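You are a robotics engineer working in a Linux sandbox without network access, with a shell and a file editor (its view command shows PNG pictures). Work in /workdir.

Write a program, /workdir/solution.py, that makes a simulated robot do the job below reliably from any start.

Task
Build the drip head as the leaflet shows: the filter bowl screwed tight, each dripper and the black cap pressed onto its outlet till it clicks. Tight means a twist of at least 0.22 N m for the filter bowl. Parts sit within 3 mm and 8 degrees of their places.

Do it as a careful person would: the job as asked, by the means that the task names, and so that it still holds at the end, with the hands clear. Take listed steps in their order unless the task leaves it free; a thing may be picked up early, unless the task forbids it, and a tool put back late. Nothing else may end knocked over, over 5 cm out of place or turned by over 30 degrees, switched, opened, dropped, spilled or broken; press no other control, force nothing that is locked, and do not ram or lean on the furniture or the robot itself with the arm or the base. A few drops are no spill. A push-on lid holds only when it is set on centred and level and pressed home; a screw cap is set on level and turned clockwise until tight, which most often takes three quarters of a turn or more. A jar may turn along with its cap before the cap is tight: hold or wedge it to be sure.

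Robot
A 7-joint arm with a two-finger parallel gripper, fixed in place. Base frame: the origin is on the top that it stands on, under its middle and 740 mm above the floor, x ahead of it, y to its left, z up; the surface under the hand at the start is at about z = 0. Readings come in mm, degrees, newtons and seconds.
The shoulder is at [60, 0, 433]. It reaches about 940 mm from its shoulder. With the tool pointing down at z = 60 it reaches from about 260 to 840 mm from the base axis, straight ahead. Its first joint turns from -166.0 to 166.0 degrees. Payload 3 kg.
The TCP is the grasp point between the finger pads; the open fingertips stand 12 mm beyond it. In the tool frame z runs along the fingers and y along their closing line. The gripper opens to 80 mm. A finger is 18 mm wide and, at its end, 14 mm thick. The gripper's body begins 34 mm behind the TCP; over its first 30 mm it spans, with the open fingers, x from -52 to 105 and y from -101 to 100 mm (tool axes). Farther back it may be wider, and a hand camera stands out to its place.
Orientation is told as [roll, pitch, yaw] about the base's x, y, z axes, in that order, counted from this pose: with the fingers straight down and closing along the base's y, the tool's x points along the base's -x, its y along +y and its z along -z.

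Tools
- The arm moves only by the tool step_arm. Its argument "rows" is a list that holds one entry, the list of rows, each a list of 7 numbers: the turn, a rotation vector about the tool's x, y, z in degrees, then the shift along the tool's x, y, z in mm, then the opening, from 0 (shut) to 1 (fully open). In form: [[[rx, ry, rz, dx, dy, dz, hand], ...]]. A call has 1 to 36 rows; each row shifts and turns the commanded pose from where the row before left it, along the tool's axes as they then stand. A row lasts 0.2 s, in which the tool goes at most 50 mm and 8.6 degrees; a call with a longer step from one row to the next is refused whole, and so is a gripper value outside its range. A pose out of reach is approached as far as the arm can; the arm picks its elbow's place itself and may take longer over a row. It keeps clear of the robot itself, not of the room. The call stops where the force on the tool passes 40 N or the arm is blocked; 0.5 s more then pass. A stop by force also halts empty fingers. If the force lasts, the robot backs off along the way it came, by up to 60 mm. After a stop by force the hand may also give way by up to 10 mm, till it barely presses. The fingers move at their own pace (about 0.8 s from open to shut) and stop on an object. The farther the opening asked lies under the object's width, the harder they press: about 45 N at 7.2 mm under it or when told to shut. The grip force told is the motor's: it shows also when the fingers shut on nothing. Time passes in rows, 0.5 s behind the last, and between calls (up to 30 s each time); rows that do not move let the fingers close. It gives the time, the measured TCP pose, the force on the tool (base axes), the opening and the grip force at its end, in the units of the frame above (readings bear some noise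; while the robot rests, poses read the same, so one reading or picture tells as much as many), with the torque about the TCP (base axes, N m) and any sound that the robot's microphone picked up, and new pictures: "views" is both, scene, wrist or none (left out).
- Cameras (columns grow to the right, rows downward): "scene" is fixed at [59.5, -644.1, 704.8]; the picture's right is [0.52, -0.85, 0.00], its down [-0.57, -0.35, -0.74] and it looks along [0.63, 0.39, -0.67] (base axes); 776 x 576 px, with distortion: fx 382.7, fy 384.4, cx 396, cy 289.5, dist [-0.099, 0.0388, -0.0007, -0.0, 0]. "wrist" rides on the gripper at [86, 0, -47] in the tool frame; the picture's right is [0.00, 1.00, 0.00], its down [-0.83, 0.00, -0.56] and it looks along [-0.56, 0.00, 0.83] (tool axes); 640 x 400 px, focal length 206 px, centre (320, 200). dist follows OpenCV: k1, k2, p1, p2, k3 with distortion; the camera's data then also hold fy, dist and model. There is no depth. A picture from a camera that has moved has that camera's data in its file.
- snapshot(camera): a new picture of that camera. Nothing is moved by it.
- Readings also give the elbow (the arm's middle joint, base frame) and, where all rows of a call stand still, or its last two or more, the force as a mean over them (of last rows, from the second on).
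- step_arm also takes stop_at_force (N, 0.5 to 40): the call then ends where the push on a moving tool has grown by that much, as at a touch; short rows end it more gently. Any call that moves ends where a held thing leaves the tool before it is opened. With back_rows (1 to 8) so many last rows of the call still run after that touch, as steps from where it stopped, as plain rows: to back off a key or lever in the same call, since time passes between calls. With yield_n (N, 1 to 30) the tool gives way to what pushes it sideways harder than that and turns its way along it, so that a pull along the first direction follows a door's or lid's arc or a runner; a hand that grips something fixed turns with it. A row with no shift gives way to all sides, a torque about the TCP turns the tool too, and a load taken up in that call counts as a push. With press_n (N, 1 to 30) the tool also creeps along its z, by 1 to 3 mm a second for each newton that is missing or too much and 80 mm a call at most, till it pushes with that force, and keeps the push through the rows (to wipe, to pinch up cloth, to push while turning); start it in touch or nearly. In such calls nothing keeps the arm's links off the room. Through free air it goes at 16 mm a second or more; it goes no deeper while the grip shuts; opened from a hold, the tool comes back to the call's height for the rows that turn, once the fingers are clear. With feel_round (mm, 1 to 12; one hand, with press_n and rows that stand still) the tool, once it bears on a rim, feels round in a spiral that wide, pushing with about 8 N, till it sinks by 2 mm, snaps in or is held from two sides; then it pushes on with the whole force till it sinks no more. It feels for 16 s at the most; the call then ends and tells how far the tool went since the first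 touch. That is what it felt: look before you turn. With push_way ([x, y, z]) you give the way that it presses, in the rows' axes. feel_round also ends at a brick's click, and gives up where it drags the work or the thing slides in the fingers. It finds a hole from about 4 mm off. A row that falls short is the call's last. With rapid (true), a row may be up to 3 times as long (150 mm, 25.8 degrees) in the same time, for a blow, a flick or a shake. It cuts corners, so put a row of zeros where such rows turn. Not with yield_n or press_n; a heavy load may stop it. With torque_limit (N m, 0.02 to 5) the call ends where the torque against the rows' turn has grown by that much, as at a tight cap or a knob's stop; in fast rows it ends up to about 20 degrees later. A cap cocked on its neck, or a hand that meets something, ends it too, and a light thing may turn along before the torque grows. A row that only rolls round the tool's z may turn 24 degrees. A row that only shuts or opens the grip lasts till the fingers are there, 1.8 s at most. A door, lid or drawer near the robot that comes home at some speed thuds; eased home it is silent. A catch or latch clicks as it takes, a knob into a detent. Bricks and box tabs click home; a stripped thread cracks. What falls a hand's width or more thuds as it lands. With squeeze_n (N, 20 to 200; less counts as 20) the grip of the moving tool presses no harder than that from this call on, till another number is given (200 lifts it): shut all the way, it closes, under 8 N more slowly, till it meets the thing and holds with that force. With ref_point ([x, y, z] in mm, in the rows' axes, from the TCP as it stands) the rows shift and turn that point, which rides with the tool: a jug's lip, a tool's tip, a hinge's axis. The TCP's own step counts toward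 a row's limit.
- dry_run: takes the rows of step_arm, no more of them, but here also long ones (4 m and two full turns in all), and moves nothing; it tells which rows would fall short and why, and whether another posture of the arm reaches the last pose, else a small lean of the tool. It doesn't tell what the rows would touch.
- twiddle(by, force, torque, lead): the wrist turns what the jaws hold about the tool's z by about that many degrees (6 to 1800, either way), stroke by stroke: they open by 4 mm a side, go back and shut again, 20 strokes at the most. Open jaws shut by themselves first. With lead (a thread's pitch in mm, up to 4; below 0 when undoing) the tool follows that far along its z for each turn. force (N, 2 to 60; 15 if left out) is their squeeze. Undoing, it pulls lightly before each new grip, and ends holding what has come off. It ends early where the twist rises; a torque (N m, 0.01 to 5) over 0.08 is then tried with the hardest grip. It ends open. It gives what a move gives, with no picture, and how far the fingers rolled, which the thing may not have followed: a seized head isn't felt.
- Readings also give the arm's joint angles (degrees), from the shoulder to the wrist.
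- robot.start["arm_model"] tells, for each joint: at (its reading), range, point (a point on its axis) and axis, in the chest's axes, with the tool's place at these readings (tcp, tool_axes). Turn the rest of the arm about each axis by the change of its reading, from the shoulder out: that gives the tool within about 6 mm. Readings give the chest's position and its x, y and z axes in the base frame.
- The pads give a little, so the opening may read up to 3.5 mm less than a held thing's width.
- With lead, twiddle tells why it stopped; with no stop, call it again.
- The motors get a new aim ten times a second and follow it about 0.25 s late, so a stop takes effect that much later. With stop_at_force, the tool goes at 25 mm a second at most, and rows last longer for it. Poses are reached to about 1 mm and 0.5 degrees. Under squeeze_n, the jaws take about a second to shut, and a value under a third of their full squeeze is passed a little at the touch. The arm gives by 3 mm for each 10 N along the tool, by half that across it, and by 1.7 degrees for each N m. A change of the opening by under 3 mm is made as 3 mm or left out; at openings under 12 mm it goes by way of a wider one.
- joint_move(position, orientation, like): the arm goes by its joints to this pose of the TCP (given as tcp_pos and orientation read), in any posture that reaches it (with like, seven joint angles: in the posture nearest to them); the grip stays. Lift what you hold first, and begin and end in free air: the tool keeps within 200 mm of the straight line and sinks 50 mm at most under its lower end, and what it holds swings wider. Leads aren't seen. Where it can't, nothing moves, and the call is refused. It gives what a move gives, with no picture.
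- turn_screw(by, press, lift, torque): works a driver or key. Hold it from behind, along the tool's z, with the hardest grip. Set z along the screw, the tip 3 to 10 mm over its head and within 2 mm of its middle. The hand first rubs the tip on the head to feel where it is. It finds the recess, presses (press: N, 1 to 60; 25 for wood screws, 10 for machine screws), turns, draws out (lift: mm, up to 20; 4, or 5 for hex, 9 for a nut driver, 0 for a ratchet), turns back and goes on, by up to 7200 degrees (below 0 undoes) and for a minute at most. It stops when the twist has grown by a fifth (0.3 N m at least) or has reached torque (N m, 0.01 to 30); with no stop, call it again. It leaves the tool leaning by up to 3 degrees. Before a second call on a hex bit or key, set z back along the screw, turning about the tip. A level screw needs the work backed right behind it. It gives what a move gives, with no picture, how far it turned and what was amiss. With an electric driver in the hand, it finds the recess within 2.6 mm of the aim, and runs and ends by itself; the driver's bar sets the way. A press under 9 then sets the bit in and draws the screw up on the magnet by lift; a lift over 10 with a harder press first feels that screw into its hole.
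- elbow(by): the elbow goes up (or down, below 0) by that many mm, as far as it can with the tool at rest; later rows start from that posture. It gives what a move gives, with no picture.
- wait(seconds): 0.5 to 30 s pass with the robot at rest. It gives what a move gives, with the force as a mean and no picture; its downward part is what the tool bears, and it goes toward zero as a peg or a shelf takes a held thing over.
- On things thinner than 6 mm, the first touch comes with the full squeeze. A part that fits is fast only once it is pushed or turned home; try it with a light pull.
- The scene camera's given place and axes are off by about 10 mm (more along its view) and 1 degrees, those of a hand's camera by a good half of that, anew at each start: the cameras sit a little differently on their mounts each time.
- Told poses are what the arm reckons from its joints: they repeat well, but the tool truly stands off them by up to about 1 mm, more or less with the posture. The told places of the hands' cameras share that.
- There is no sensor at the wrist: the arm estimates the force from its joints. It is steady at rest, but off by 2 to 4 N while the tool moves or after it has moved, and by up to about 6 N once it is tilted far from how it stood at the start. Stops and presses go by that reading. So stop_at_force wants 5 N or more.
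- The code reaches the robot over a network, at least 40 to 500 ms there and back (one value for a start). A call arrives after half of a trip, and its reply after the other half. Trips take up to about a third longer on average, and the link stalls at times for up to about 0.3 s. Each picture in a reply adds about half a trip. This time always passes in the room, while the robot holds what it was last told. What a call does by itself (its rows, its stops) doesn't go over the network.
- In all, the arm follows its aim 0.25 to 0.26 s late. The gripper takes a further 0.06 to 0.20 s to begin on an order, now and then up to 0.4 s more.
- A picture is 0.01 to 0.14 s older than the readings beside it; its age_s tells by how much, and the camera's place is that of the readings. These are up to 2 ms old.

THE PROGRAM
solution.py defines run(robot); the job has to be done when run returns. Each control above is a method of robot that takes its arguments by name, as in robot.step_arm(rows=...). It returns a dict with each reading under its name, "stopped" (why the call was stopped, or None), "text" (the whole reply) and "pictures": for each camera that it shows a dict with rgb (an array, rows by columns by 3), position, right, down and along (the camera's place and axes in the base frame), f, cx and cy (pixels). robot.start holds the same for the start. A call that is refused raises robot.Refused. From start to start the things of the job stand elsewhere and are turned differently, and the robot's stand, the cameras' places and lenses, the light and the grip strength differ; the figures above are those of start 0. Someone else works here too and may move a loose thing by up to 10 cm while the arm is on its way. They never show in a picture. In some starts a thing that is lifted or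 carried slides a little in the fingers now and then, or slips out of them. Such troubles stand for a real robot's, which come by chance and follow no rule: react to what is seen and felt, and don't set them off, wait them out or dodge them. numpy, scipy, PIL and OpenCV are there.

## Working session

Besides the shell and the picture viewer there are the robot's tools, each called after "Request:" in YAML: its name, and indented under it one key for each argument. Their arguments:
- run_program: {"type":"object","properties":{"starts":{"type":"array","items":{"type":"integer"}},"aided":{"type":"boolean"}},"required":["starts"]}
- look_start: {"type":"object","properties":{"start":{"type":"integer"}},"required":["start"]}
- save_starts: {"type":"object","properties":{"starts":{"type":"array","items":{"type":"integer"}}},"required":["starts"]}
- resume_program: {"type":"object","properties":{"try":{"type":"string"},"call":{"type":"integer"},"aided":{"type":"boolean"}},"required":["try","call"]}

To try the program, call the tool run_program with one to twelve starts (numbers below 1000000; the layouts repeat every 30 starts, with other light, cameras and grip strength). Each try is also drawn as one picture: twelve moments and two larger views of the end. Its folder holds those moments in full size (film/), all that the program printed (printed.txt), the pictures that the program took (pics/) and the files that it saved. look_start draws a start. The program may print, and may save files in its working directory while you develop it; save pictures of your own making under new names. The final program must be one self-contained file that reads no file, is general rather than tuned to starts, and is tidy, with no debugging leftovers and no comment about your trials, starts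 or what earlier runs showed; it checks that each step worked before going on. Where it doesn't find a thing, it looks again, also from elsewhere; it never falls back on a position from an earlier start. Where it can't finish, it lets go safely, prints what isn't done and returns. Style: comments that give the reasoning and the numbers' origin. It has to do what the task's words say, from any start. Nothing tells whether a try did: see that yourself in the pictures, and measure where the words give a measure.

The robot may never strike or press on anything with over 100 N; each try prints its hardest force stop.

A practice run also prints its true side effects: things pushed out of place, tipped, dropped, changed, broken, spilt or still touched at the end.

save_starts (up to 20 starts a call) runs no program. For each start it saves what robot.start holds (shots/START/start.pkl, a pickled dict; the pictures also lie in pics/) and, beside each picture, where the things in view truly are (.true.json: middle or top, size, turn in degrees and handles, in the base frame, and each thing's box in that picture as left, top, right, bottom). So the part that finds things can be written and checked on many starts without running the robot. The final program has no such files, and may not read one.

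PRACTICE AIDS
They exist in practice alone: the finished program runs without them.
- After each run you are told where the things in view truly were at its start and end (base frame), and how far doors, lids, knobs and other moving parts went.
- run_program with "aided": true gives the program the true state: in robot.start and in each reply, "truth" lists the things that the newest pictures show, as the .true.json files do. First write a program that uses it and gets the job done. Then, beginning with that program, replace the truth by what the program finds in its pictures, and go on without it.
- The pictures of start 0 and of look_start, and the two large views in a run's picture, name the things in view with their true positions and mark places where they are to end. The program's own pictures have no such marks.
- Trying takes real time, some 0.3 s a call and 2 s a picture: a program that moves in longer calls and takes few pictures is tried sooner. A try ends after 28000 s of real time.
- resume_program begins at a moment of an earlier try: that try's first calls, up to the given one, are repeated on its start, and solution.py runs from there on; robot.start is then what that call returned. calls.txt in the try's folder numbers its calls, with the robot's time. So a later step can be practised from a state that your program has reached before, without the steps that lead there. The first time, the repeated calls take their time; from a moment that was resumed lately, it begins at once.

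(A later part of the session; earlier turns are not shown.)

```bash
cd /workdir && wc -l src/*.py && cat src/a_head.py src/g_job.py
```

```text
   189 src/a_head.py
   340 src/b_vision.py
   201 src/c_parts.py
   317 src/d_world.py
   359 src/e_plan.py
   102 src/f_arm.py
   485 src/g_job.py
  1993 total
"""Builds the drip head shown on its leaflet, with the hand camera as the only eye.

1. Find the manifold from above, and calibrate the hand camera on it from several sides.
2. Read from the leaflet which colour goes on which outlet.
3. Fit gasket, screen, bowl and the six outlet parts in the leaflet's order. A part that lies on its
   side is first stood up on a free spot: taken with the hand tilted one way, set down tilted the other.

Every grasp, set-down and path is chosen among many candidates by checking a model of the whole arm
against a model of the bench. Lengths are in mm, angles in degrees, forces in N. The sizes of the
things were measured by fitting their outlines in calibrated pictures, those of the hand by touch.
"""
import itertools
from contextlib import suppress
from dataclasses import dataclass

import cv2
import numpy as np
from scipy import ndimage
from scipy.spatial.transform import Rotation

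UP = np.array([0.0, 0.0, 1.0])

# The manifold in its own frame: origin on the bench under the neck, x along the outlets, y to the leaflet.
PLATE = ((-65, -35, 0), (295, 35, 6))
BAR = ((0, -15, 0), (286, 15, 36))
INLET = ((-62, -9, 6), (-30, 9, 31))
BOLTS = [(x, y) for x in (-55, 285) for y in (-25, 25)]
DECK = 36.0                                     # top of the bar and of the shoulder round the neck
SHOULDER_R = 31.0
NECK_R, NECK_BORE, NECK_TOP = 22.0, 16.6, 49.5
PITCH = 3.0                                     # of the neck's thread
PEG_R, PEG_TOP = 8.4, 48.0
OUTLETS = 75.0 + 38.0 * np.arange(6)
BARB_R, BARB_TOP = 3.4, 47.3
SIGN_BOARD = ((135, 308, 0), (900, 350, 405))   # stands on the same bench, behind the leaflets
LABEL_Y, LABEL_Z, LABEL_HALF = -25.7, 6.5, 8.0

# A leaflet is a sheet that leans back on a card stand.
SHEET_HALF, SHEET_LENGTH, SHEET_LEAN, STAND_DEPTH = 210.0, 304.0, 30.0, 193.0

# A part is a stack of cylinders (radius, from, to), counted from the face that meets the manifold.
DRIPPER = ((10.0, 0.0, 20.0), (2.9, 20.0, 29.0))
SHAPES = {
    "gasket": ((28.0, 0.0, 4.0),),
    "screen": ((13.0, 0.0, 62.0),),
    "bowl": ((27.8, 0.0, 24.0), (25.0, 24.0, 66.0), (22.5, 66.0, 70.0)),
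    "black": ((10.0, 0.0, 20.0),),
    "blue": DRIPPER, "red": DRIPPER, "yellow": DRIPPER, "green": DRIPPER,
}
KIT = {"bowl": 1, "gasket": 1, "blue": 1, "green": 1, "red": 2, "yellow": 1, "screen": 1, "black": 1}
GASKET_BORE, SCREEN_BORE = 23.0, 9.0
REST_TOP = 10.0                                 # the gasket waits on two wooden rails this high,
RAILS = [((-35, y - 4, 0), (35, y + 4, REST_TOP - 1)) for y in (-18, 18)] + [((-5, -14, 0), (5, 14, 5))]

# Hue (middle, half width) and least saturation, which is that of a flat face in the lamp's glare.
COLOURS = {
    "red": (0, 14, 0.27), "gasket": (19, 11, 0.46), "yellow": (55, 15, 0.34),
    "green": (125, 35, 0.24), "bowl": (182, 20, 0.28), "blue": (224, 18, 0.40),
}
WOOD, WOOD_HUE = (1.16, 1.02, 0.82), 35.0       # the bench's red, green and blue when the paper is white

# The hand camera's nominal place and axes (right, down, along) in the tool frame.
CAMERA_PLACE = np.array([86.3, 0.0, -46.7])
CAMERA_AXES = np.array([[0, 1, 0], [-0.827, 0, -0.5622], [-0.5622, 0, 0.827]]).T
FINGERTIP = 12.5


class Trouble(Exception):
    """A step did not work out; the caller looks again and tries anew."""


# ---------------------------------------------------------------------------------------------- geometry

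def unit(v):
    return v / (np.linalg.norm(v, axis=-1, keepdims=True) + 1e-12)


def wrap(angle):
    return (angle + 180.0) % 360.0 - 180.0


def heading(angle):
    a = np.radians(angle)
    return np.stack([np.cos(a), np.sin(a), np.zeros_like(a)], axis=-1)


def bearing(v):
    return np.degrees(np.arctan2(v[..., 1], v[..., 0]))


def grid(*ranges):
    return np.array(list(itertools.product(*ranges)), float).reshape(-1, len(ranges))


def tool_axes(pose):
    """Axes of poses [x, y, z, yaw, tilt]. The camera looks towards `yaw`; `tilt` turns the hand about
    the fingers' closing line, and above 0 it raises the camera and leans the wrist towards `yaw`."""
    pose = np.asarray(pose, float)
    ahead, tilt = heading(pose[..., 3]), np.radians(pose[..., 4])[..., None]
    x = -ahead * np.cos(tilt) + UP * np.sin(tilt)
    z = -ahead * np.sin(tilt) - UP * np.cos(tilt)
    return np.stack([x, np.cross(z, x), z], axis=-1)


def pose_of(tcp, axes):
    return np.array([*tcp, wrap(bearing(axes[:, 1]) - 90), np.degrees(np.arcsin(axes[2, 0]))])


def pose_change(start, goal):
    change = goal - start
    change[..., 3] = wrap(change[..., 3])
    return change


def raised(pose, by):
    return pose + np.array([0, 0, by, 0, 0])


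class Frame:
    """A level frame on the bench."""

    def __init__(self, x, y, yaw, z=0.0):
        self.origin, self.yaw = np.array([x, y, z], float), float(yaw)
        self.axes = np.column_stack([heading(self.yaw), heading(self.yaw + 90.0), UP])

    def to_base(self, points):
        return np.asarray(points, float) @ self.axes.T + self.origin

    def to_local(self, points):
        return (points - self.origin) @ self.axes


@dataclass(eq=False)
class Part:
    kind: str
    foot: np.ndarray        # middle of the face that meets the manifold
    axis: np.ndarray        # points up once the part is fitted
    match: float = 1.0      # how well the picture agreed with the shape, 0 to 1
    clarity: float = 0.0    # how well that picture could tell, 0 to 1

    @property
    def shape(self):
        return SHAPES[self.kind]

    @property
    def middle(self):
        return self.foot + self.axis * self.grip_length / 2

    @property
    def grip_length(self):
        """Length of the thick stretch, without a dripper's nozzle."""
        return max(top for radius, _, top in self.shape if radius > 5)

    @property
    def upright(self):
        return self.axis[2] > 0.95

    def flipped(self):
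        return Part(self.kind, self.foot + self.axis * self.grip_length, -self.axis, self.match, self.clarity)

    def rims(self, count=20):
        """Points round both ends of each cylinder."""
        ring = circle(self.axis, count)
        return [np.vstack([self.foot + self.axis * h + ring * radius for h in ends])
                for radius, *ends in self.shape]


def circle(axis, count):
    first = unit(np.cross(axis, [0.6, 0.64, 0.48]))
    a = np.arange(count)[:, None] * 2 * np.pi / count
    return np.cos(a) * first + np.sin(a) * np.cross(axis, first)


def box_corners(low, high):
    return grid(*zip(low, high))


def finger_blocks(gap):
    """Corners of each finger's tip and of its slanting shank, in the tool frame."""
    tip = box_corners((-9, 0, -9), (9, 14, FINGERTIP))
    shank = np.vstack([grid((-9, 9), (4, 16), (-9,)), grid((-10.5, 10.5), (0, 27), (-42,))])
    return [(block + [0, gap / 2, 0]) * [1, side, 1] for side in (-1, 1) for block in (tip, shank)]


def sheet_points(leaflet, across, up):
    """Points of a leaflet's face. Its frame has x along the sheet's foot and y to the back."""
    lean = np.radians(SHEET_LEAN)
    across, up = np.broadcast_arrays(np.asarray(across, float), np.asarray(up, float))
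    return leaflet.to_base(np.stack([across, up * np.sin(lean), 2 + up * np.cos(lean)], axis=-1))


# ----------------------------------------------------------------------------------------------- the job

class Job:
    SAFE_HEIGHT = 450.0     # over the leaflets and the sign board

    def __init__(self, robot):
        self.robot, self.arm, self.lens = robot, Arm(robot), Lens()
        self.bench = self.order = self.held = None
        self.frame = None       # the manifold's, as last seen from right over it
        self.last_seen = {}

    def view(self):
        return View(self.robot.snapshot(camera="wrist")["pictures"]["wrist"], self.arm.gap, self.lens)

    def travel(self, goal, rise=0.0):
        held = None if self.held is None else part_spheres(self.held)
        self.arm.follow(find_route(self.bench, self.arm.joints, goal, rise, max(self.arm.gap, self.arm.opening), held))

    # --- getting to know the bench

    def view_from_above(self, place, yaw):
        poses = poses_at([*place[:2], self.SAFE_HEIGHT], yaw + np.array([0, -20, 20, -40]), (15,))
        joints = next(postures(poses, (0,)))
        for goal in joints[slack(joints) > 5][:1]:
            self.arm.follow(joint_line(self.arm.joints, goal, 200.0))
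        return self.view()

    def find_bench(self):
        """Sweeps along the bench, looking down and back, till the manifold and its leaflet are found."""
        self.arm.move(raised(self.arm.pose, max(self.SAFE_HEIGHT - self.arm.pose[2], 0)))
        for radius, angle in itertools.product((660, 560, 740), (30, 0, 60, -30, 90)):
            views = [self.view_from_above(heading(float(angle)) * radius, angle + 180.0)]
            manifold, agreed = find_manifold(views[0])
            if agreed < 120:
                continue
            for x, turn in ((110, 90), (300, 60), (0, 60)):
                views.append(self.view_from_above(manifold.to_base([x, -50, 0]), manifold.yaw + turn))
                again, agreed = find_manifold(views[-1])
                if x == 110 and agreed > 200:
                    views, manifold = views[1:], again
                manifold, agreed = fit_manifold(views, manifold, (6, 4, 3, 2), True)
            for view in views:
                view.develop()
            leaflets = find_leaflets(views, manifold)
            if agreed > 170 * len(views) and leaflets:
                self.lens.gains = paper_gains(views[0], leaflets[0])
                self.bench = Bench(manifold, leaflets)
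                return views
        raise Trouble("the manifold and its leaflet were not found")

    def survey(self):
        """Views from all round tell the camera's mount apart from the manifold's place."""
        views, bench = self.find_bench(), self.bench
        stations = ((115, -45, 225, 90, -30), (270, -70, 170, 90, 10), (20, -70, 170, 90, 10), (110, -30, 140, 0, 10),
                    (40, -30, 130, -90, 25), (220, -30, 130, -90, 25), (120, -40, 150, -160, 10))
        for x, y, z, turn, tilt in stations:
            pose = np.array([*bench.manifold.to_base([x, y, z]), bench.manifold.yaw + turn, tilt])
            options = np.array([pose + [*(bench.manifold.axes[:, 1] * -back + UP * up), swing, 0]
                                for back, up, swing in itertools.product((0, 40), (0, 40, 100), (0, 25, -25, 50))])
            costs = effort(pose, options) / 10 + penalty(bench.room(options, 80.0) - 10)
            if np.isfinite(costs.min()):
                with suppress(Trouble):
                    self.travel(options[costs.argmin()])
                views.append(self.view())
                bench.manifold, _ = fit_manifold(views, bench.manifold, (4, 2), True)
        bench.manifold, _ = fit_manifold(views, bench.manifold, (2, 1.5), True)
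        for view in views:
            view.develop()
        bench.leaflets = [fit_leaflet(views, leaflet, (4, 2))[0] for leaflet in bench.leaflets]
        bench.find_outline(views)
        for view in views:
            bench.observe(view)
        bench.carve(views)
        self.frame, self.order = bench.manifold, self.read_order(views)
        for point in self.sweep()[2::-1]:
            self.look_at(point, 240.0, [])

    def read_order(self, views):
        """The drawings are small, so only a close view from the front is trusted with their colours."""
        leaflet = self.bench.leaflets[0]
        panels = sheet_points(leaflet, -100.0, 78.0)
        for across, back in ((-100, 230), (-60, 200), (-130, 260), (-100, 300)):
            for view in sorted(views, key=lambda view: -pixels_per_mm(view, panels)):
                order = read_leaflet(view, leaflet) if pixels_per_mm(view, panels) > 0.6 else None
                if order and all(order.count(kind) == KIT[kind] for kind in order):
                    return order
            place = leaflet.to_base([across, -back + 86, 180])
            poses = poses_at(place, leaflet.yaw + np.array([90, 75, 105]), (-30, -15))
            self.travel(poses[penalty(self.bench.room(poses, self.arm.gap)).argmin()])
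            views = [self.view()]
        raise Trouble("the leaflet could not be read")

    # --- finding the parts

    def look_at(self, point, distance, tried):
        """A view of `point` from above, from a place that is not among those tried."""
        self.travel(find_lookout(self.bench, self.arm.pose, point, self.arm.gap, distance, tried))
        view = self.view()
        self.bench.observe(view)
        self.bench.carve([view])
        tried.append(view.place)
        return view

    def sweep(self):
        return list(self.bench.manifold.to_base([(-130, -120, 0), (100, -160, 0), (350, -170, 0),
                                                 (330, 30, 0), (110, 50, 0), (-110, 20, 0)]))

    def take_stock(self):
        """Searches the bench till all loose parts are known: the hand keeps clear only of what it knows.
        Tells whether it had to."""
        tried = []
        for point in sorted(self.sweep(), key=lambda point: np.linalg.norm(point - self.arm.pose[:3])):
            if sum(trust(part) > 0.35 for part in self.bench.loose) + len(self.bench.fitted) < sum(KIT.values()):
                self.look_at(point, 240.0, tried)
        return bool(tried)

    def chosen(self, kind):
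        """Of two parts of a kind, the one that was last dealt with."""
        place = self.last_seen.get(kind, self.bench.manifold.to_base([100, -120, 0]))
        return min((part for part in self.bench.loose if part.kind == kind), default=None,
                   key=lambda part: np.linalg.norm(part.middle - place))

    def locate(self, kind):
        """A loose part of that kind, as seen just now from close above. While none is known, the bench is
        searched: first where one was last seen or lost, then from end to end."""
        sweep, tried = itertools.cycle(([self.last_seen[kind]] if kind in self.last_seen else []) + self.sweep()), []
        for _ in range(18):
            part = self.chosen(kind)
            view = self.look_at(part.middle, 170.0, tried) if part else self.look_at(next(sweep) * [1, 1, 0], 240.0, tried)
            part = self.chosen(kind)
            if part:
                self.last_seen[kind] = part.middle
                wanted = 0.8 - 0.03 * len(tried)        # a cramped place may allow no good view
                if part.match > wanted and trust_in(view, part) > wanted and in_sight(view, part, view.fingers()):
                    return part
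        raise Trouble(f"the {kind} part was not found")

    # --- handling one part

    def pick(self, part, move):
        self.arm.grip(move.gap)
        self.travel(move.grasp, 45)
        view = self.view()
        hidden = view.fingers() | self.bench.backdrop(view) & (view.likeness(part.kind) < 0.5 + (part.kind not in COLOURS))
< truncated lines 345-400 >
...lf):
        """After trouble: backs off from whatever was touched, and sets down what is still held."""
        for attempt in range(3):
            self.arm.lift(60 if self.held and self.held.kind == "bowl" else 40)
            if self.held:
                part = in_base(self.held, self.arm.pose)
                self.last_seen[part.kind] = part.middle
                if self.holds(part.kind, anyhow=True):
                    spots, costs = free_spots(self.bench, part)
                    put, _ = plan_put(self.bench, part, self.arm.pose, [(self.arm.pose[4], 0.0)], spots[5 * attempt:], costs[5 * attempt:])
                    with suppress(Trouble):
                        if put is not None:
                            self.put(put)
                else:
                    self.held = None
            if not self.held:
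                self.arm.grip(max(self.arm.opening, 20.0))
                return
        raise Trouble(f"the {self.held.kind} part could not be set down")

    def withdraw(self):
        """Leaves the hand open and clear. A part that is still held is first lowered till it rests on something."""
        if self.held:
            self.arm.feel(self.arm.over(FINGERTIP - self.arm.pose[2]), 7.0, 4.0)
            self.arm.grip(loose_opening(self.held.kind))
        self.arm.lift(max(180 - self.arm.pose[2], 0))

    # --- fitting the parts

    def pose_for(self, foot, yaw):
        """The pose with that yaw in which the held part stands upright with its foot there."""
        tilt = np.degrees(np.arctan2(self.held.axis[0], -self.held.axis[2]))
        pose = np.array([0, 0, 0, yaw, tilt])
        pose[:3] = foot - in_base(self.held, pose).foot
        return pose

    def look_at_hold(self):
        """Fits the held part in a picture: it may have turned or slid between the pads."""
        self.check_grip()
        view = self.view()

        def moved(part, values):
            turn = Rotation.from_rotvec(view.tool_axes[:, 1] * values[3], degrees=True)
            return Part(part.kind, view.tcp + turn.apply(part.foot - view.tcp) + view.tool_axes @ values[:3],
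                        turn.apply(part.axis))

        spread = [0.5, 0.5, 1.0, 0.05] if self.held.kind == "gasket" else [0.5, 0.1, 0.7, 1.5]
        part, share = refine(view, in_base(self.held, self.arm.pose), moved, spread, view.fingers(2), (6, 4, 2, 1.5))
        self.note("hold", self.held.foot.round(1), self.held.axis.round(3), "->", in_tool(part, self.arm.pose).foot.round(1), in_tool(part, self.arm.pose).axis.round(3), round(share, 2))
        self.held = in_tool(part, self.arm.pose)
        return view

    def refit_manifold(self, view, part):
        """Fits the manifold in this view, past `part` and all the others."""
        rims = [rim for other in (part, *self.bench.loose, *self.bench.fitted) for rim in other.rims()]
        self.frame, _ = fit_manifold([view], self.bench.manifold, (3, 2), False, view.paint(rims, 2))

    def align(self, seat, yaw):
        """Brings the held part's foot to `seat`, a point in the manifold's frame. Part and manifold are fitted
        in the same picture, so the errors of camera and arm cancel."""
        self.travel(self.pose_for(self.bench.manifold.to_base([*seat[:2], DECK]), yaw), seat[2] - DECK + 8)
        for _ in range(5):
            view = self.look_at_hold()
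            self.refit_manifold(view, in_base(self.held, self.arm.pose))
            change = pose_change(self.arm.pose, self.pose_for(self.frame.to_base(seat), self.arm.pose[3]))
            self.note("align", (self.frame.origin - self.bench.manifold.origin).round(1), change.round(1))
            self.arm.move(self.arm.aim + change)
            if np.linalg.norm(change) < 2:
                self.robot.mark(self, "hover_%s_%d" % (self.held.kind, seat[0]))
                return
        raise Trouble("the part does not stay put in the grip")

    def foot_height(self):
        return in_base(self.held, self.arm.pose).foot[2]

    def slip_on(self, top, yaw):
        """Slips the held part's bore over a peg whose `top` is given in the manifold's frame."""
        for _ in range(3):
            self.align(top + UP * 4, yaw)
            self.arm.feel(self.arm.over(DECK - 2 - self.foot_height()), 6.0, 1.2)
            self.note("touch", round(self.foot_height(), 1))
            if self.foot_height() > top[2] - 5:
                self.arm.seek_hole()
            self.check_grip()
            if self.foot_height() < top[2] - 5:
                return
            self.arm.lift(12)
        if self.held.kind == "black":       # its ends look alike, so after a fall it may be upside down
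            self.held = self.held.flipped()
        raise Trouble(f"the {self.held.kind} part does not go onto its place")

    def set_on(self, kind, seat, yaw):
        """Sets the held part loosely on its seat. All but the outlets' parts are let go there."""
        if kind == "gasket":    # the fingers cannot follow it down the neck from inside
            self.align([0, 0, NECK_TOP + 3], yaw)
            self.arm.feel(self.arm.over(-6), 5.0, 1.0)
            self.release(8)
        elif kind == "screen":
            self.slip_on(UP * PEG_TOP, yaw)
            self.release(0)
        elif kind == "bowl":    # it is let go only once the thread has taken it
            first, sweep = stroke_range(self.bench, seat)
            self.align([0, 0, DECK + SHAPES["screen"][0][2] + 6], first)
            self.arm.feel(self.arm.over(NECK_TOP + 6 - self.foot_height()), 10.0, 5.0)
            self.arm.feel(self.arm.over(-12), 6.0, 1.5)
            self.note("bowl foot", round(self.foot_height(), 1))
            self.check_grip()
            if self.foot_height() > NECK_TOP + 4:
                raise Trouble("the bowl does not go onto the neck")
            self.arm.screw(sweep, 10.0, 0.3)
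            self.release(0)
        else:
            self.arm.snaps = 0
            self.slip_on(seat + UP * (BARB_TOP - DECK), yaw)

    def sits_on(self, kind, pose):
        """Whether a part that was lost over its seat is on it. The jaws feel for it at `pose`; the gasket is looked for."""
        if kind == "gasket":
            neck = self.frame.to_base(UP * DECK)
            view = self.look_at(neck, 170.0, [])
            near = view.paint([Solid.rod(neck, UP, SHOULDER_R + 5, 0, NECK_TOP - DECK).corners()])
            return view.likeness(kind)[near].sum() / pixels_per_mm(view, neck) ** 2 > 400      # half of the ring, in mm2
        self.arm.grip(loose_opening(kind, 20))
        self.travel(pose, 45)
        self.arm.feel(raised(pose, 2), 10.0, 4.0)
        self.arm.grip(0.0, squeeze_n=20.0)
        there = self.holds(kind)
        self.arm.grip(loose_opening(kind))
        self.arm.lift(0 if there else 45)
        return there

    def stands_proud(self, kind, seat, force):
        """Presses on the top of the part under the hand; tells how much higher that is than when it is home."""
        home = seat[2] + SHAPES[kind][-1][2] + lowest_tcp(self.arm.aim[4]) - lowest_tcp(0.0) + FINGERTIP
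        self.arm.move(self.arm.over(home + 20 - self.arm.pose[2]))
        self.arm.grip(width(kind) / 3)
        self.arm.push(home, force)
        proud = self.arm.pose[2] - home
        self.note("proud", round(proud, 1))
        self.arm.lift(20)
        return proud

    def press_gasket(self, seat):
        """The ring fits snugly: the open fingers press it down the neck, at other places if it hangs."""
        opening, lowest, yaw = 2 * NECK_R + 4, DECK + 4 + FINGERTIP, self.arm.pose[3]
        poses = poses_at(self.frame.to_base([0, 0, lowest]), yaw + all_yaws(), (0,))
        costs = penalty(np.maximum(self.bench.room(poses, opening), [PLENTY, 0, 0, 0]))
        for turn, force in ((0, 25.0), (0, 32.0), (90, 32.0), (45, 32.0), (135, 32.0)):
            askew = abs(wrap(2 * (poses[:, 3] - yaw - turn))) / 2
            pose = poses[np.argmin(costs + askew + effort(self.arm.pose, poses) / 20)]
            pose[:3] = self.frame.to_base([0, 0, lowest])
            self.arm.grip(opening)
            self.travel(pose, 16)
            self.arm.push(lowest, force)
            proud = self.arm.pose[2] - lowest
            self.arm.grip(opening + 5)      # or the pads catch on the neck on their way up
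            self.arm.lift(26)
            view = self.view()
            self.refit_manifold(view, Part("gasket", self.frame.to_base(seat), UP))
            hidden = view.fingers(2) | view.paint([Solid.rod(self.frame.origin, UP, NECK_R, DECK + 4, NECK_TOP).corners()])
            match, _ = agreement(view, Part("gasket", self.frame.to_base(seat), UP), view.likeness("gasket"), np.float32(~hidden))
            self.note("gasket proud", round(proud, 1), round(match, 2))
            if proud < 1.0 and match > 0.5:
                return
        raise Trouble("the gasket does not lie flat round the neck")

    def stroke(self, start, angle, step, torque):
        """Takes the bowl at `start`, turns it and lets go; tells whether the twist ended the stroke."""
        self.arm.move(start)
        self.arm.grip(0.0, squeeze_n=35.0)
        if not self.holds("bowl"):
            self.arm.grip(loose_opening("bowl"))
            raise Trouble("the bowl is not on the neck")
        stopped = self.arm.screw(angle, step, torque)
        self.note("stroke", round(wrap(start[3] - self.arm.pose[3])), stopped, self.arm.reply["ft_torque"][2])
        self.arm.grip(loose_opening("bowl", 12))
        return stopped

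    def tighten_bowl(self, seat):
        """Screwing it down takes about 3.5 turns. A quick stroke may end on the arm's own friction, so only a slow
        one counts: 0.42 N m is the 0.22 asked and the reading's error. A bowl that jams is backed off again."""
        first, sweep = stroke_range(self.bench, seat)
        start, turned = np.array([*self.frame.to_base(seat + UP * (grip_height("bowl") + 4)), first, 0]), sweep
        for _ in range(int(2400 / sweep)):
            snug = self.stroke(start, sweep, 10.0, 0.3)
            turned += wrap(first - self.arm.pose[3])
            if (snug or turned > 1200) and self.stroke(start, 24.0, 0.8, 0.42):
                break
        else:
            raise Trouble("the bowl does not get tight")
        if self.stands_proud("bowl", seat, 6.0) > 2.5:
            self.arm.grip(loose_opening("bowl", 12))
            for _ in range(int(turned / sweep) + 1):
                self.stroke(start - [0, 0, 0, sweep, 0], -sweep, 10.0, 1.5)
            raise Trouble("the bowl jams before it is down")

    def click_home(self, kind, seat):
        if not self.held:
            self.arm.grip(0.0, squeeze_n=45.0)
            self.held = in_tool(Part(kind, self.frame.to_base(seat), UP), self.arm.pose)
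        for force in (25.0, 31.0, 37.0):    # a click takes up to 25 N, and the reading may be 4 N off
            self.arm.push(self.arm.pose[2] - self.foot_height() + DECK - 3, force)
            self.note("outlet foot", round(self.foot_height(), 1), self.arm.snaps)
            if self.arm.snaps:
                self.release(40)
                return
        raise Trouble(f"the {kind} part did not click")

    def make_fast(self, kind, seat):
        if kind == "gasket":
            self.press_gasket(seat)
        elif kind == "bowl":
            self.tighten_bowl(seat)
        elif kind != "screen":
            self.click_home(kind, seat)
        elif abs(self.stands_proud(kind, seat, 10.0)) > 2.5:
            raise Trouble("the screen does not stand on its peg")

    def make_room(self, part):
        """For a part that cannot be taken: trims the boxes round clutter, or else moves a loose neighbour away."""
        self.bench.trim = min(self.bench.trim + 6, 18.0)
        for other in sorted(self.bench.loose, key=lambda other: np.linalg.norm(other.middle - part.middle))[1:]:
            if np.linalg.norm(other.middle - part.middle) < 8 * self.bench.trim:
                move = plan_shift(self.bench, self.arm.pose, other)
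                if move.grasp is not None:
                    self.note("PLAN", fmt(other), ps(move.grasp), move.gap, ps(move.put), round(move.cost), "clear")
                    self.pick(other, move)
                    self.put(move.put)
                    return

    def fetch(self, kind, place):
        """Gets a part upright into the grip, by way of the bench where it has to; gives the pose that mounts it."""
        shifts = 0
        for _ in range(10):
            part = self.locate(kind)
            if self.take_stock():
                part = self.locate(kind)
            move = plan_move(self.bench, self.arm.pose, part, place, shifts)
            if move.grasp is None:
                self.note("NO WAY", fmt(part))
                self.make_room(part)
                continue
            self.note("PLAN", fmt(part), ps(move.grasp), move.gap, ps(move.put), round(move.cost), move.purpose)
            self.pick(part, move)
            self.bench.trim = 0.0
            if move.purpose == "mount":
                return move.put
            shifts += move.purpose == "shift"
            self.put(move.put)
        raise Trouble(f"no way to take the {kind} part upright")

    def fit(self, kind, seat):
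        """Fits a part at its seat, a point in the manifold's frame; gives up when the same trouble keeps coming."""
        place, pose, troubles = self.bench.manifold.to_base(seat), None, []
        while len(troubles) < 12 and all(troubles.count(trouble) < 5 for trouble in troubles):
            try:
                lost_there = pose is not None and np.linalg.norm((self.last_seen[kind] - place)[:2]) < 25
                if not (lost_there and self.sits_on(kind, pose)):
                    pose = self.fetch(kind, place)
                    self.set_on(kind, seat, pose[3])
                self.make_fast(kind, seat)
                self.bench.fitted.append(Part(kind, place, UP))
                return
            except Trouble as trouble:
                self.note("TROUBLE", trouble)
                print("T:", str(trouble)[:60]) if "dropped" not in str(trouble) else 0
                troubles.append(str(trouble))
                self.recover()
        raise Trouble(troubles[-1])

    def build(self):
        self.survey()
        self.note(*[fmt(p) for p in self.bench.loose])
        steps = [("gasket", (0, 0, DECK)), ("screen", (0, 0, DECK)), ("bowl", (0, 0, DECK + 4))]
        for kind, seat in steps + [(kind, (x, 0, DECK)) for kind, x in zip(self.order, OUTLETS)]:
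            self.robot.mark(self, "step%d" % len(self.bench.fitted))
            self.fit(kind, np.array(seat, float))

    def missing(self):
        fitted = [part.kind for part in self.bench.fitted] if self.bench else []
        return [kind for kind, count in KIT.items() if fitted.count(kind) < count]

    def note(self, *words):
        self.robot.say(*words)
```

```bash
cd /workdir && cat dev/final.py dev/run_final.py dev/drop.py dev/full.py dev/dbg.py
```

```text
"""writes the clean solution.py"""
import glob,re
s=''.join(open(f).read() for f in sorted(glob.glob('/workdir/src/*.py')))
s=s[:s.index('\n    def note(self')]
s=''.join(l for l in s.splitlines(True) if not re.match(r'\s*(self\.note\(|self\.robot\.(mark|say)\(|print\("T:)',l)).replace('Refused as refusal:','Refused:')
open('/workdir/solution.py','w').write(s+open('/workdir/dev/run_final.py').read()); compile(open('/workdir/solution.py').read(),'s','exec')


def run(robot):
    job = Job(robot)
    try:
        job.build()
        print("The drip head is built.")
    except (Trouble, robot.Refused) as trouble:
        print(f"Stopped: {trouble}. Not fitted: {', '.join(job.missing())}.")
    finally:
        job.withdraw()
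class Dropper(Spy):
    """test harness: lets go of the held part now and then"""
    def arm_up(s,job,p,most):
        s.job=job; s.p=p; s.left=most; s.rng=np.random.default_rng(int(s.start['pictures']['wrist']['rgb'].sum()))
    def maybe(s,o,weight):
        job=s.job
        if job.held is None or o['stopped'] or s.left<=0 or s.rng.random()>s.p*weight*DROP.get(job.held.kind,1): return o
        s.left-=1; k=job.held.kind; at=job.bench.manifold.to_local(np.array(o['tcp_pos'])).round()
        s.say('DROP',k,at); print('DROP',k,*at.astype(int))
        go=Spy.__getattr__(s,'step_arm')
        go(rows=[[[0,0,0,0,0,0,0. if k=='gasket' else min(width(k)+22,80)/80]]]); o=dict(go(rows=[[[0,0,0,0,0,0,job.arm.opening/80]]*2]))
        o['stopped']='dropped'; return o
    def joint_move(s,**kw): return s.maybe(Spy.__getattr__(s,'joint_move')(**kw),1)
    def step_arm(s,**kw):
        o=Spy.__getattr__(s,'step_arm')(**kw)
        return s.maybe(o,2) if len(kw)==1 and len(kw['rows'][0])==3 else o
def run(robot):
    spy=Dropper(robot); job=Job(spy); spy.arm_up(job,.025,7)
    try:
        try: job.build(); print('DONE')
        except Trouble as t: print('FAIL',t)
        if job.bench: spy.mark(job,'end')
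        job.withdraw()
    except Exception: print(traceback.format_exc()[-500:])
    print('calls',spy.n,'clock',spy.last['clock'],'cpu',round(time.process_time()-spy.t0))
    spy.save()
DROP=dict(gasket=2.5,screen=2.5,black=4,bowl=1.5)
def run(robot):
    spy=Spy(robot); job=Job(spy)
    try:
        try: job.build(); print('DONE')
        except Trouble as t: print('FAIL',t)
        if job.bench: spy.mark(job,'end')
        job.withdraw()
    except Exception: print(traceback.format_exc()[-500:])
    print('calls',spy.n,'clock',spy.last['clock'],'cpu',round(time.process_time()-spy.t0))
    spy.save()
import pickle, time, traceback
NAMES={'filter screen':'screen','rubber gasket':'gasket','filter bowl':'bowl','blanking cap':'black','blue dripper':'blue','red dripper':'red','green dripper':'green','yellow dripper':'yellow'}
class Spy:
    """logs every call"""
    def __init__(s, robot):
        s.r=robot; s.start=robot.start; s.Refused=robot.Refused; s.n=0; s.marks={}; s.log=[]; s.f=open('log.txt','w'); s.last=robot.start; s.t0=time.process_time()
    def say(s,*a):
        print(*a,file=s.f,flush=True)
    def __getattr__(s,name):
        def call(**kw):
            s.n+=1
            o=getattr(s.r,name)(**kw)
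            if name=='snapshot':
                s.log.append(dict(n=s.n,pic=o['pictures'][kw['camera']],cam=kw['camera'],truth=o.get('truth'),gap=s.last['finger_gap'],p=np.array(s.last['tcp_pos']),q=s.last['joint angles']))
                s.say(f'#{s.n} snap {len(s.log)-1}')
            elif name!='dry_run':
                s.last=o; k={a:b for a,b in kw.items() if a not in('rows','position','orientation','like')}
                extra=[l for l in o['text'].split('\n') if not l.startswith(('clock','tcp_pos','orientation','ft_','finger_gap','grasp_f','joint','elbow','chest','truth'))]
                s.say(f'#{s.n} {name}',len(kw['rows'][0]) if 'rows' in kw else '',k or '',f"t{o['clock']}",o['tcp_pos'],o['orientation'],'F',o['ft_force'],'T',o['ft_torque'],'gap',o['finger_gap'],o['grasp_force'],'q',[round(x) for x in o['joint angles']],' | '.join(extra)[:400])
            return o
        return call
    def mark(s,job,name):
        s.marks[name]=(s.n,state(job)); s.say('MARK',name,'call',s.n)
    def save(s,**k):
        k['marks']=s.marks; pickle.dump(dict(marks={n:m for n,m in s.marks.items() if n=='step0'},truth=[(e['n'],e['truth']) for e in s.log[:14]]),open('first.pkl','wb'))
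        pickle.dump(dict(log=s.log,**k),open('log.pkl','wb'))
def fmt(p):
    return f"{p.kind}({p.middle[0]:.1f},{p.middle[1]:.1f},{p.middle[2]:.1f}|{'up' if p.upright else 'down' if p.axis[2]<-.5 else round(bearing(p.axis))} m{p.match:.2f} c{p.clarity:.2f})"
def state(job):
    b=job.bench; fr=lambda f:(*f.origin[:2],f.yaw,f.origin[2]); pt=lambda p:(p.kind,p.foot,p.axis,p.match,p.clarity)
    return dict(mount=job.lens.mount,gains=job.lens.gains,manifold=fr(b.manifold),leaflets=[fr(l) for l in b.leaflets],loose=[pt(p) for p in b.loose],fitted=[pt(p) for p in b.fitted],outline=b.outline,cells=b.cells.astype('f4'),tally=np.int8(b.tally),order=job.order,pose=job.arm.pose,
        held=None if job.held is None else pt(job.held),rails=[(r.middle,r.axes,r.half) for r in b.rails],opening=job.arm.opening,reply={k:v for k,v in job.arm.reply.items() if k not in('pictures','truth','arm_model')})
def restore(spy):
    import base64,zlib
    n,st=pickle.loads(zlib.decompress(base64.b64decode(STATE))); spy.n=n
    if 'tcp_pos' not in spy.start: spy.start=spy.last=st['reply']
    job=Job(spy)
    job.lens.mount=st['mount']; job.lens.gains=st['gains']
    b=job.bench=Bench(Frame(*st['manifold']),[Frame(*l) for l in st['leaflets']]); b.loose=[Part(*p) for p in st['loose']]; b.fitted=[Part(*p) for p in st['fitted']]
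    b.outline=st['outline']; b.tally=np.int16(st.get('tally',np.zeros((2,len(b.LEVELS),*b.cells.shape[:2])))); b.cells=st['cells'].astype(float) if 'tally' in st else b.cells; b.carve([]); b.rails=[Solid(*r) for r in st['rails']]
    job.frame=b.manifold; job.order=st["order"]; job.held=st['held'] and Part(*st['held']); job.arm.opening=st['opening']
    return job
def ps(p): return '['+' '.join(f'{x:.1f}' for x in p)+']'

def bring(job,spy,kind,seat):
    shifts=0
    for i in range(5):
        part=job.locate(kind); mv=plan_move(job.bench,job.arm.pose,part,seat,shifts)
        spy.say('PLAN',fmt(part),ps(mv.grasp),mv.gap,ps(mv.put),round(mv.cost),mv.mounts)
        job.pick(part,mv)
        if mv.mounts: return mv
        shifts+=mv.put[4]==mv.grasp[4]
        job.put(mv.put)
def tell(job,spy,word):
    o=spy.snapshot(camera='wrist'); print([(t['centre'],t['tilt'],t['yaw']) for t in o['truth'] if word in t['name']],ps(job.arm.pose),job.arm.force,job.arm.reply['ft_torque'])
```

```bash
cd /workdir && sed -n 140,215p src/g_job.py; cat src/f_arm.py
```

```text
    # --- handling one part

    def pick(self, part, move):
        self.arm.grip(move.gap)
        self.travel(move.grasp, 45)
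        view = self.view()
        hidden = view.fingers() | self.bench.backdrop(view) & (view.likeness(part.kind) < 0.5 + (part.kind not in COLOURS))
        now, _ = refine(view, part, shifted_on_bench, [2, 2, 5], hidden)
        match, share = agreement(view, now, view.likeness(part.kind), np.float32(~hidden))
        self.note("hover", fmt(part), fmt(now), round(match, 2), round(share, 2))
        if share < 0.3:
            now = part
        elif match < 0.5:
            self.bench.observe(view)
            raise Trouble(f"the {part.kind} part has moved")
        grasp = move.grasp + [*(now.middle - part.middle), 0, 0]
        self.bench.missed.append(grasp)
        self.arm.move(raised(grasp, 32))
        self.arm.feel(grasp, 10.0, 4.0)
        if self.arm.pose[2] > grasp[2] + 3:
            raise Trouble(f"the hand met something over the {part.kind} part")
        self.arm.grip(width("gasket") + 4 if part.kind == "gasket" else 0.0, squeeze_n=20.0 if part.kind == "screen" else 45.0)
        if not self.holds(part.kind, anyhow=move.purpose == "shift"):
            self.arm.grip(move.gap)
            raise Trouble(f"the {part.kind} part is not in the grip")
        self.bench.missed.pop()
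        self.bench.loose.remove(part)
        self.held = in_tool(squared(now, grasp), self.arm.pose)
        self.arm.lift(20)
        self.check_grip()

    def holds(self, kind, anyhow=False):
        """Whether the jaws have such a part by its width, of which the pads may take 3.5 mm, or `anyhow`."""
        if kind == "gasket":
            return self.arm.gap < self.arm.opening - 1.5
        return self.arm.reply["grasp_force"] > 3 and (self.arm.gap > 2 if anyhow else -5 < self.arm.gap - width(kind) < 3)

    def check_grip(self):
        if not self.holds(self.held.kind, anyhow=True):
            raise Trouble(f"the {self.held.kind} part slipped out")

    def release(self, lift):
        self.check_grip()
        part, self.held = in_base(self.held, self.arm.pose), None
        self.last_seen[part.kind] = part.middle
        self.arm.grip(loose_opening(part.kind) + max(self.arm.gap - width(part.kind), 0))
        self.arm.lift(lift)
        return part

    def put(self, pose):
        self.travel(pose, 30)
        self.check_grip()
        if self.arm.feel(raised(pose, 6), 10.0, 4.0) and self.arm.pose[2] > pose[2] + 12:
            self.check_grip()
            raise Trouble(f"something is in the way of the {self.held.kind} part")
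        self.arm.feel(pose, 7.0, 1.5)
        part = self.release(50)
        standing = abs(part.axis[2]) > 0.7
        part = resting(part.kind, part.middle, UP * np.sign(part.axis[2]) if standing else lying_axis(part.kind, bearing(part.axis)))
        part.clarity = 0.45     # till a view knows better
        self.bench.loose.append(part)

    def recover(self):
        """After trouble: backs off from whatever was touched, and sets down what is still held."""
        for attempt in range(3):
            self.arm.lift(60 if self.held and self.held.kind == "bowl" else 40)
            if self.held:
                part = in_base(self.held, self.arm.pose)
                self.last_seen[part.kind] = part.middle
                if self.holds(part.kind, anyhow=True):
                    spots, costs = free_spots(self.bench, part)
                    put, _ = plan_put(self.bench, part, self.arm.pose, [(self.arm.pose[4], 0.0)], spots[5 * attempt:], costs[5 * attempt:])
                    with suppress(Trouble):
                        if put is not None:
                            self.put(put)
                else:


# ------------------------------------------------------------------------------------------------ motion

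STILL = [0.0] * 6
GIVE = 0.3      # mm that the arm gives for each newton along the tool


class Arm:
    """Moves the tool through poses [x, y, z, yaw, tilt]. `pose` is the one that is read; `aim` is the one that is
    commanded, from which rows count. Only short moves go by rows: in long ones the elbow would drift."""

    def __init__(self, robot):
        self.robot = robot
        self.opening, self.snaps = 80.0, 0
        self.read(robot.start)
        self.aim_at(self.pose[:3], self.axes)

    def read(self, reply):
        self.reply, self.gap = reply, reply["finger_gap"]
        self.axes = Rotation.from_euler("xyz", reply["orientation"], degrees=True).as_matrix() * [-1, 1, -1]
        self.pose, self.joints = pose_of(reply["tcp_pos"], self.axes), np.array(reply["joint angles"], float)
        self.snaps += "snap" in reply["text"].partition("heard:")[2]
        if reply["stopped"]:
            self.aim_at(self.pose[:3], self.axes)

    def aim_at(self, tcp, axes):
        self.aim, self.aim_axes = pose_of(tcp, axes), axes

    def rows(self, goal, step, axes=None):
        """Rows of at most `step` mm and 7 degrees. A mere shift keeps the hand as it is, even if a stop left it askew."""
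        change = pose_change(self.aim, goal)
        if axes is None:
            axes = tool_axes(goal) if abs(change[3:]).max() > 1e-6 else self.aim_axes
        turn = Rotation.from_matrix(self.aim_axes.T @ axes).as_rotvec(degrees=True)
        count = int(max(np.linalg.norm(change[:3]) / step, np.linalg.norm(turn) / 7)) + 1
        between = self.aim_axes @ Rotation.from_rotvec(np.outer(range(count), turn / count), degrees=True).as_matrix()
        return [[*turn / count, *shift] for shift in change[:3] / count @ between]

    def run(self, rows, **options):
        """Tells whether something stopped the rows."""
        rows = [[float(value) for value in (*row, self.opening / 80)] for row in rows]
        for start in range(0, len(rows), 36):
            for row in rows[start:start + 36]:
                turn = Rotation.from_rotvec(row[:3], degrees=True).as_matrix()
                self.aim_at(self.aim[:3] + self.aim_axes @ row[3:6], self.aim_axes @ turn)
            self.read(self.robot.step_arm(rows=[rows[start:start + 36]], **options))
            if self.reply["stopped"]:
                return True
        return False

    def move(self, goal):
        """A move through free air; anything that cuts it short is trouble. The arm lags by 0.25 s."""
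        self.run(self.rows(goal, 40.0) + [STILL] * 2)
        self.check_arrival(goal[:3])

    def follow(self, route):
        for joints, tcp, axes in zip(route, *link_frames(route)[-1]):
            orientation = Rotation.from_matrix(axes * [-1, 1, -1]).as_euler("xyz", degrees=True)
            try:
                reply = self.robot.joint_move(position=tcp.tolist(), orientation=orientation.tolist(), like=joints.tolist())
                self.aim_at(tcp, axes)
                self.read(reply)
            except self.robot.Refused as refusal:
                self.robot.say("REFUSED", refusal, tcp.round(), orientation.round(), joints.round())
                self.run(self.rows(pose_of(tcp, axes), 20.0, axes) + [STILL] * 2)
            self.check_arrival(tcp)

    def check_arrival(self, tcp):
        if self.reply["stopped"] or np.linalg.norm(self.pose[:3] - tcp) > 10:
            raise Trouble(f"a move ended early: {self.reply['stopped']}")

    def over(self, by):
        """The pose straight above or below the tool."""
        return raised(self.aim, self.pose[2] - self.aim[2] + by)

    def lift(self, by):
        self.run(self.rows(self.over(by), 25.0) + [STILL])

    def feel(self, goal, force, step):
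        """Moves slowly towards `goal`; tells whether something stopped it."""
        return self.run(self.rows(goal, step), stop_at_force=force)

    def push(self, height, force):
        """Pushes down till the TCP bears with `force` at or above `height`. The arm's give is the spring:
        unlike a force control, it does not lunge when the thing yields."""
        goal = raised(self.aim, height - force * GIVE - self.aim[2])
        self.run(self.rows(goal, 0.8) + [STILL] * 2, stop_at_force=force)

    def seek_hole(self):
        self.run([STILL] * 2, press_n=8.0, push_way=(-self.axes[2]).tolist(), feel_round=3.0)
        self.aim_at(self.pose[:3], self.axes)

    def screw(self, angle, step, torque):
        """Rolls clockwise along the bowl's thread, bearing on it with about 2 N; tells whether the twist ended it."""
        count = max(round(abs(angle) / step), 1)
        rows = [[0, 0, 0, 0, 0, 2 * GIVE]] + [[0, 0, angle / count, 0, 0, angle / count / 360 * PITCH]] * count
        return self.run(rows + [STILL], torque_limit=torque)

    def grip(self, opening, **options):
        self.opening = float(np.clip(opening, 0, 80))
        self.run([STILL], **options)
```

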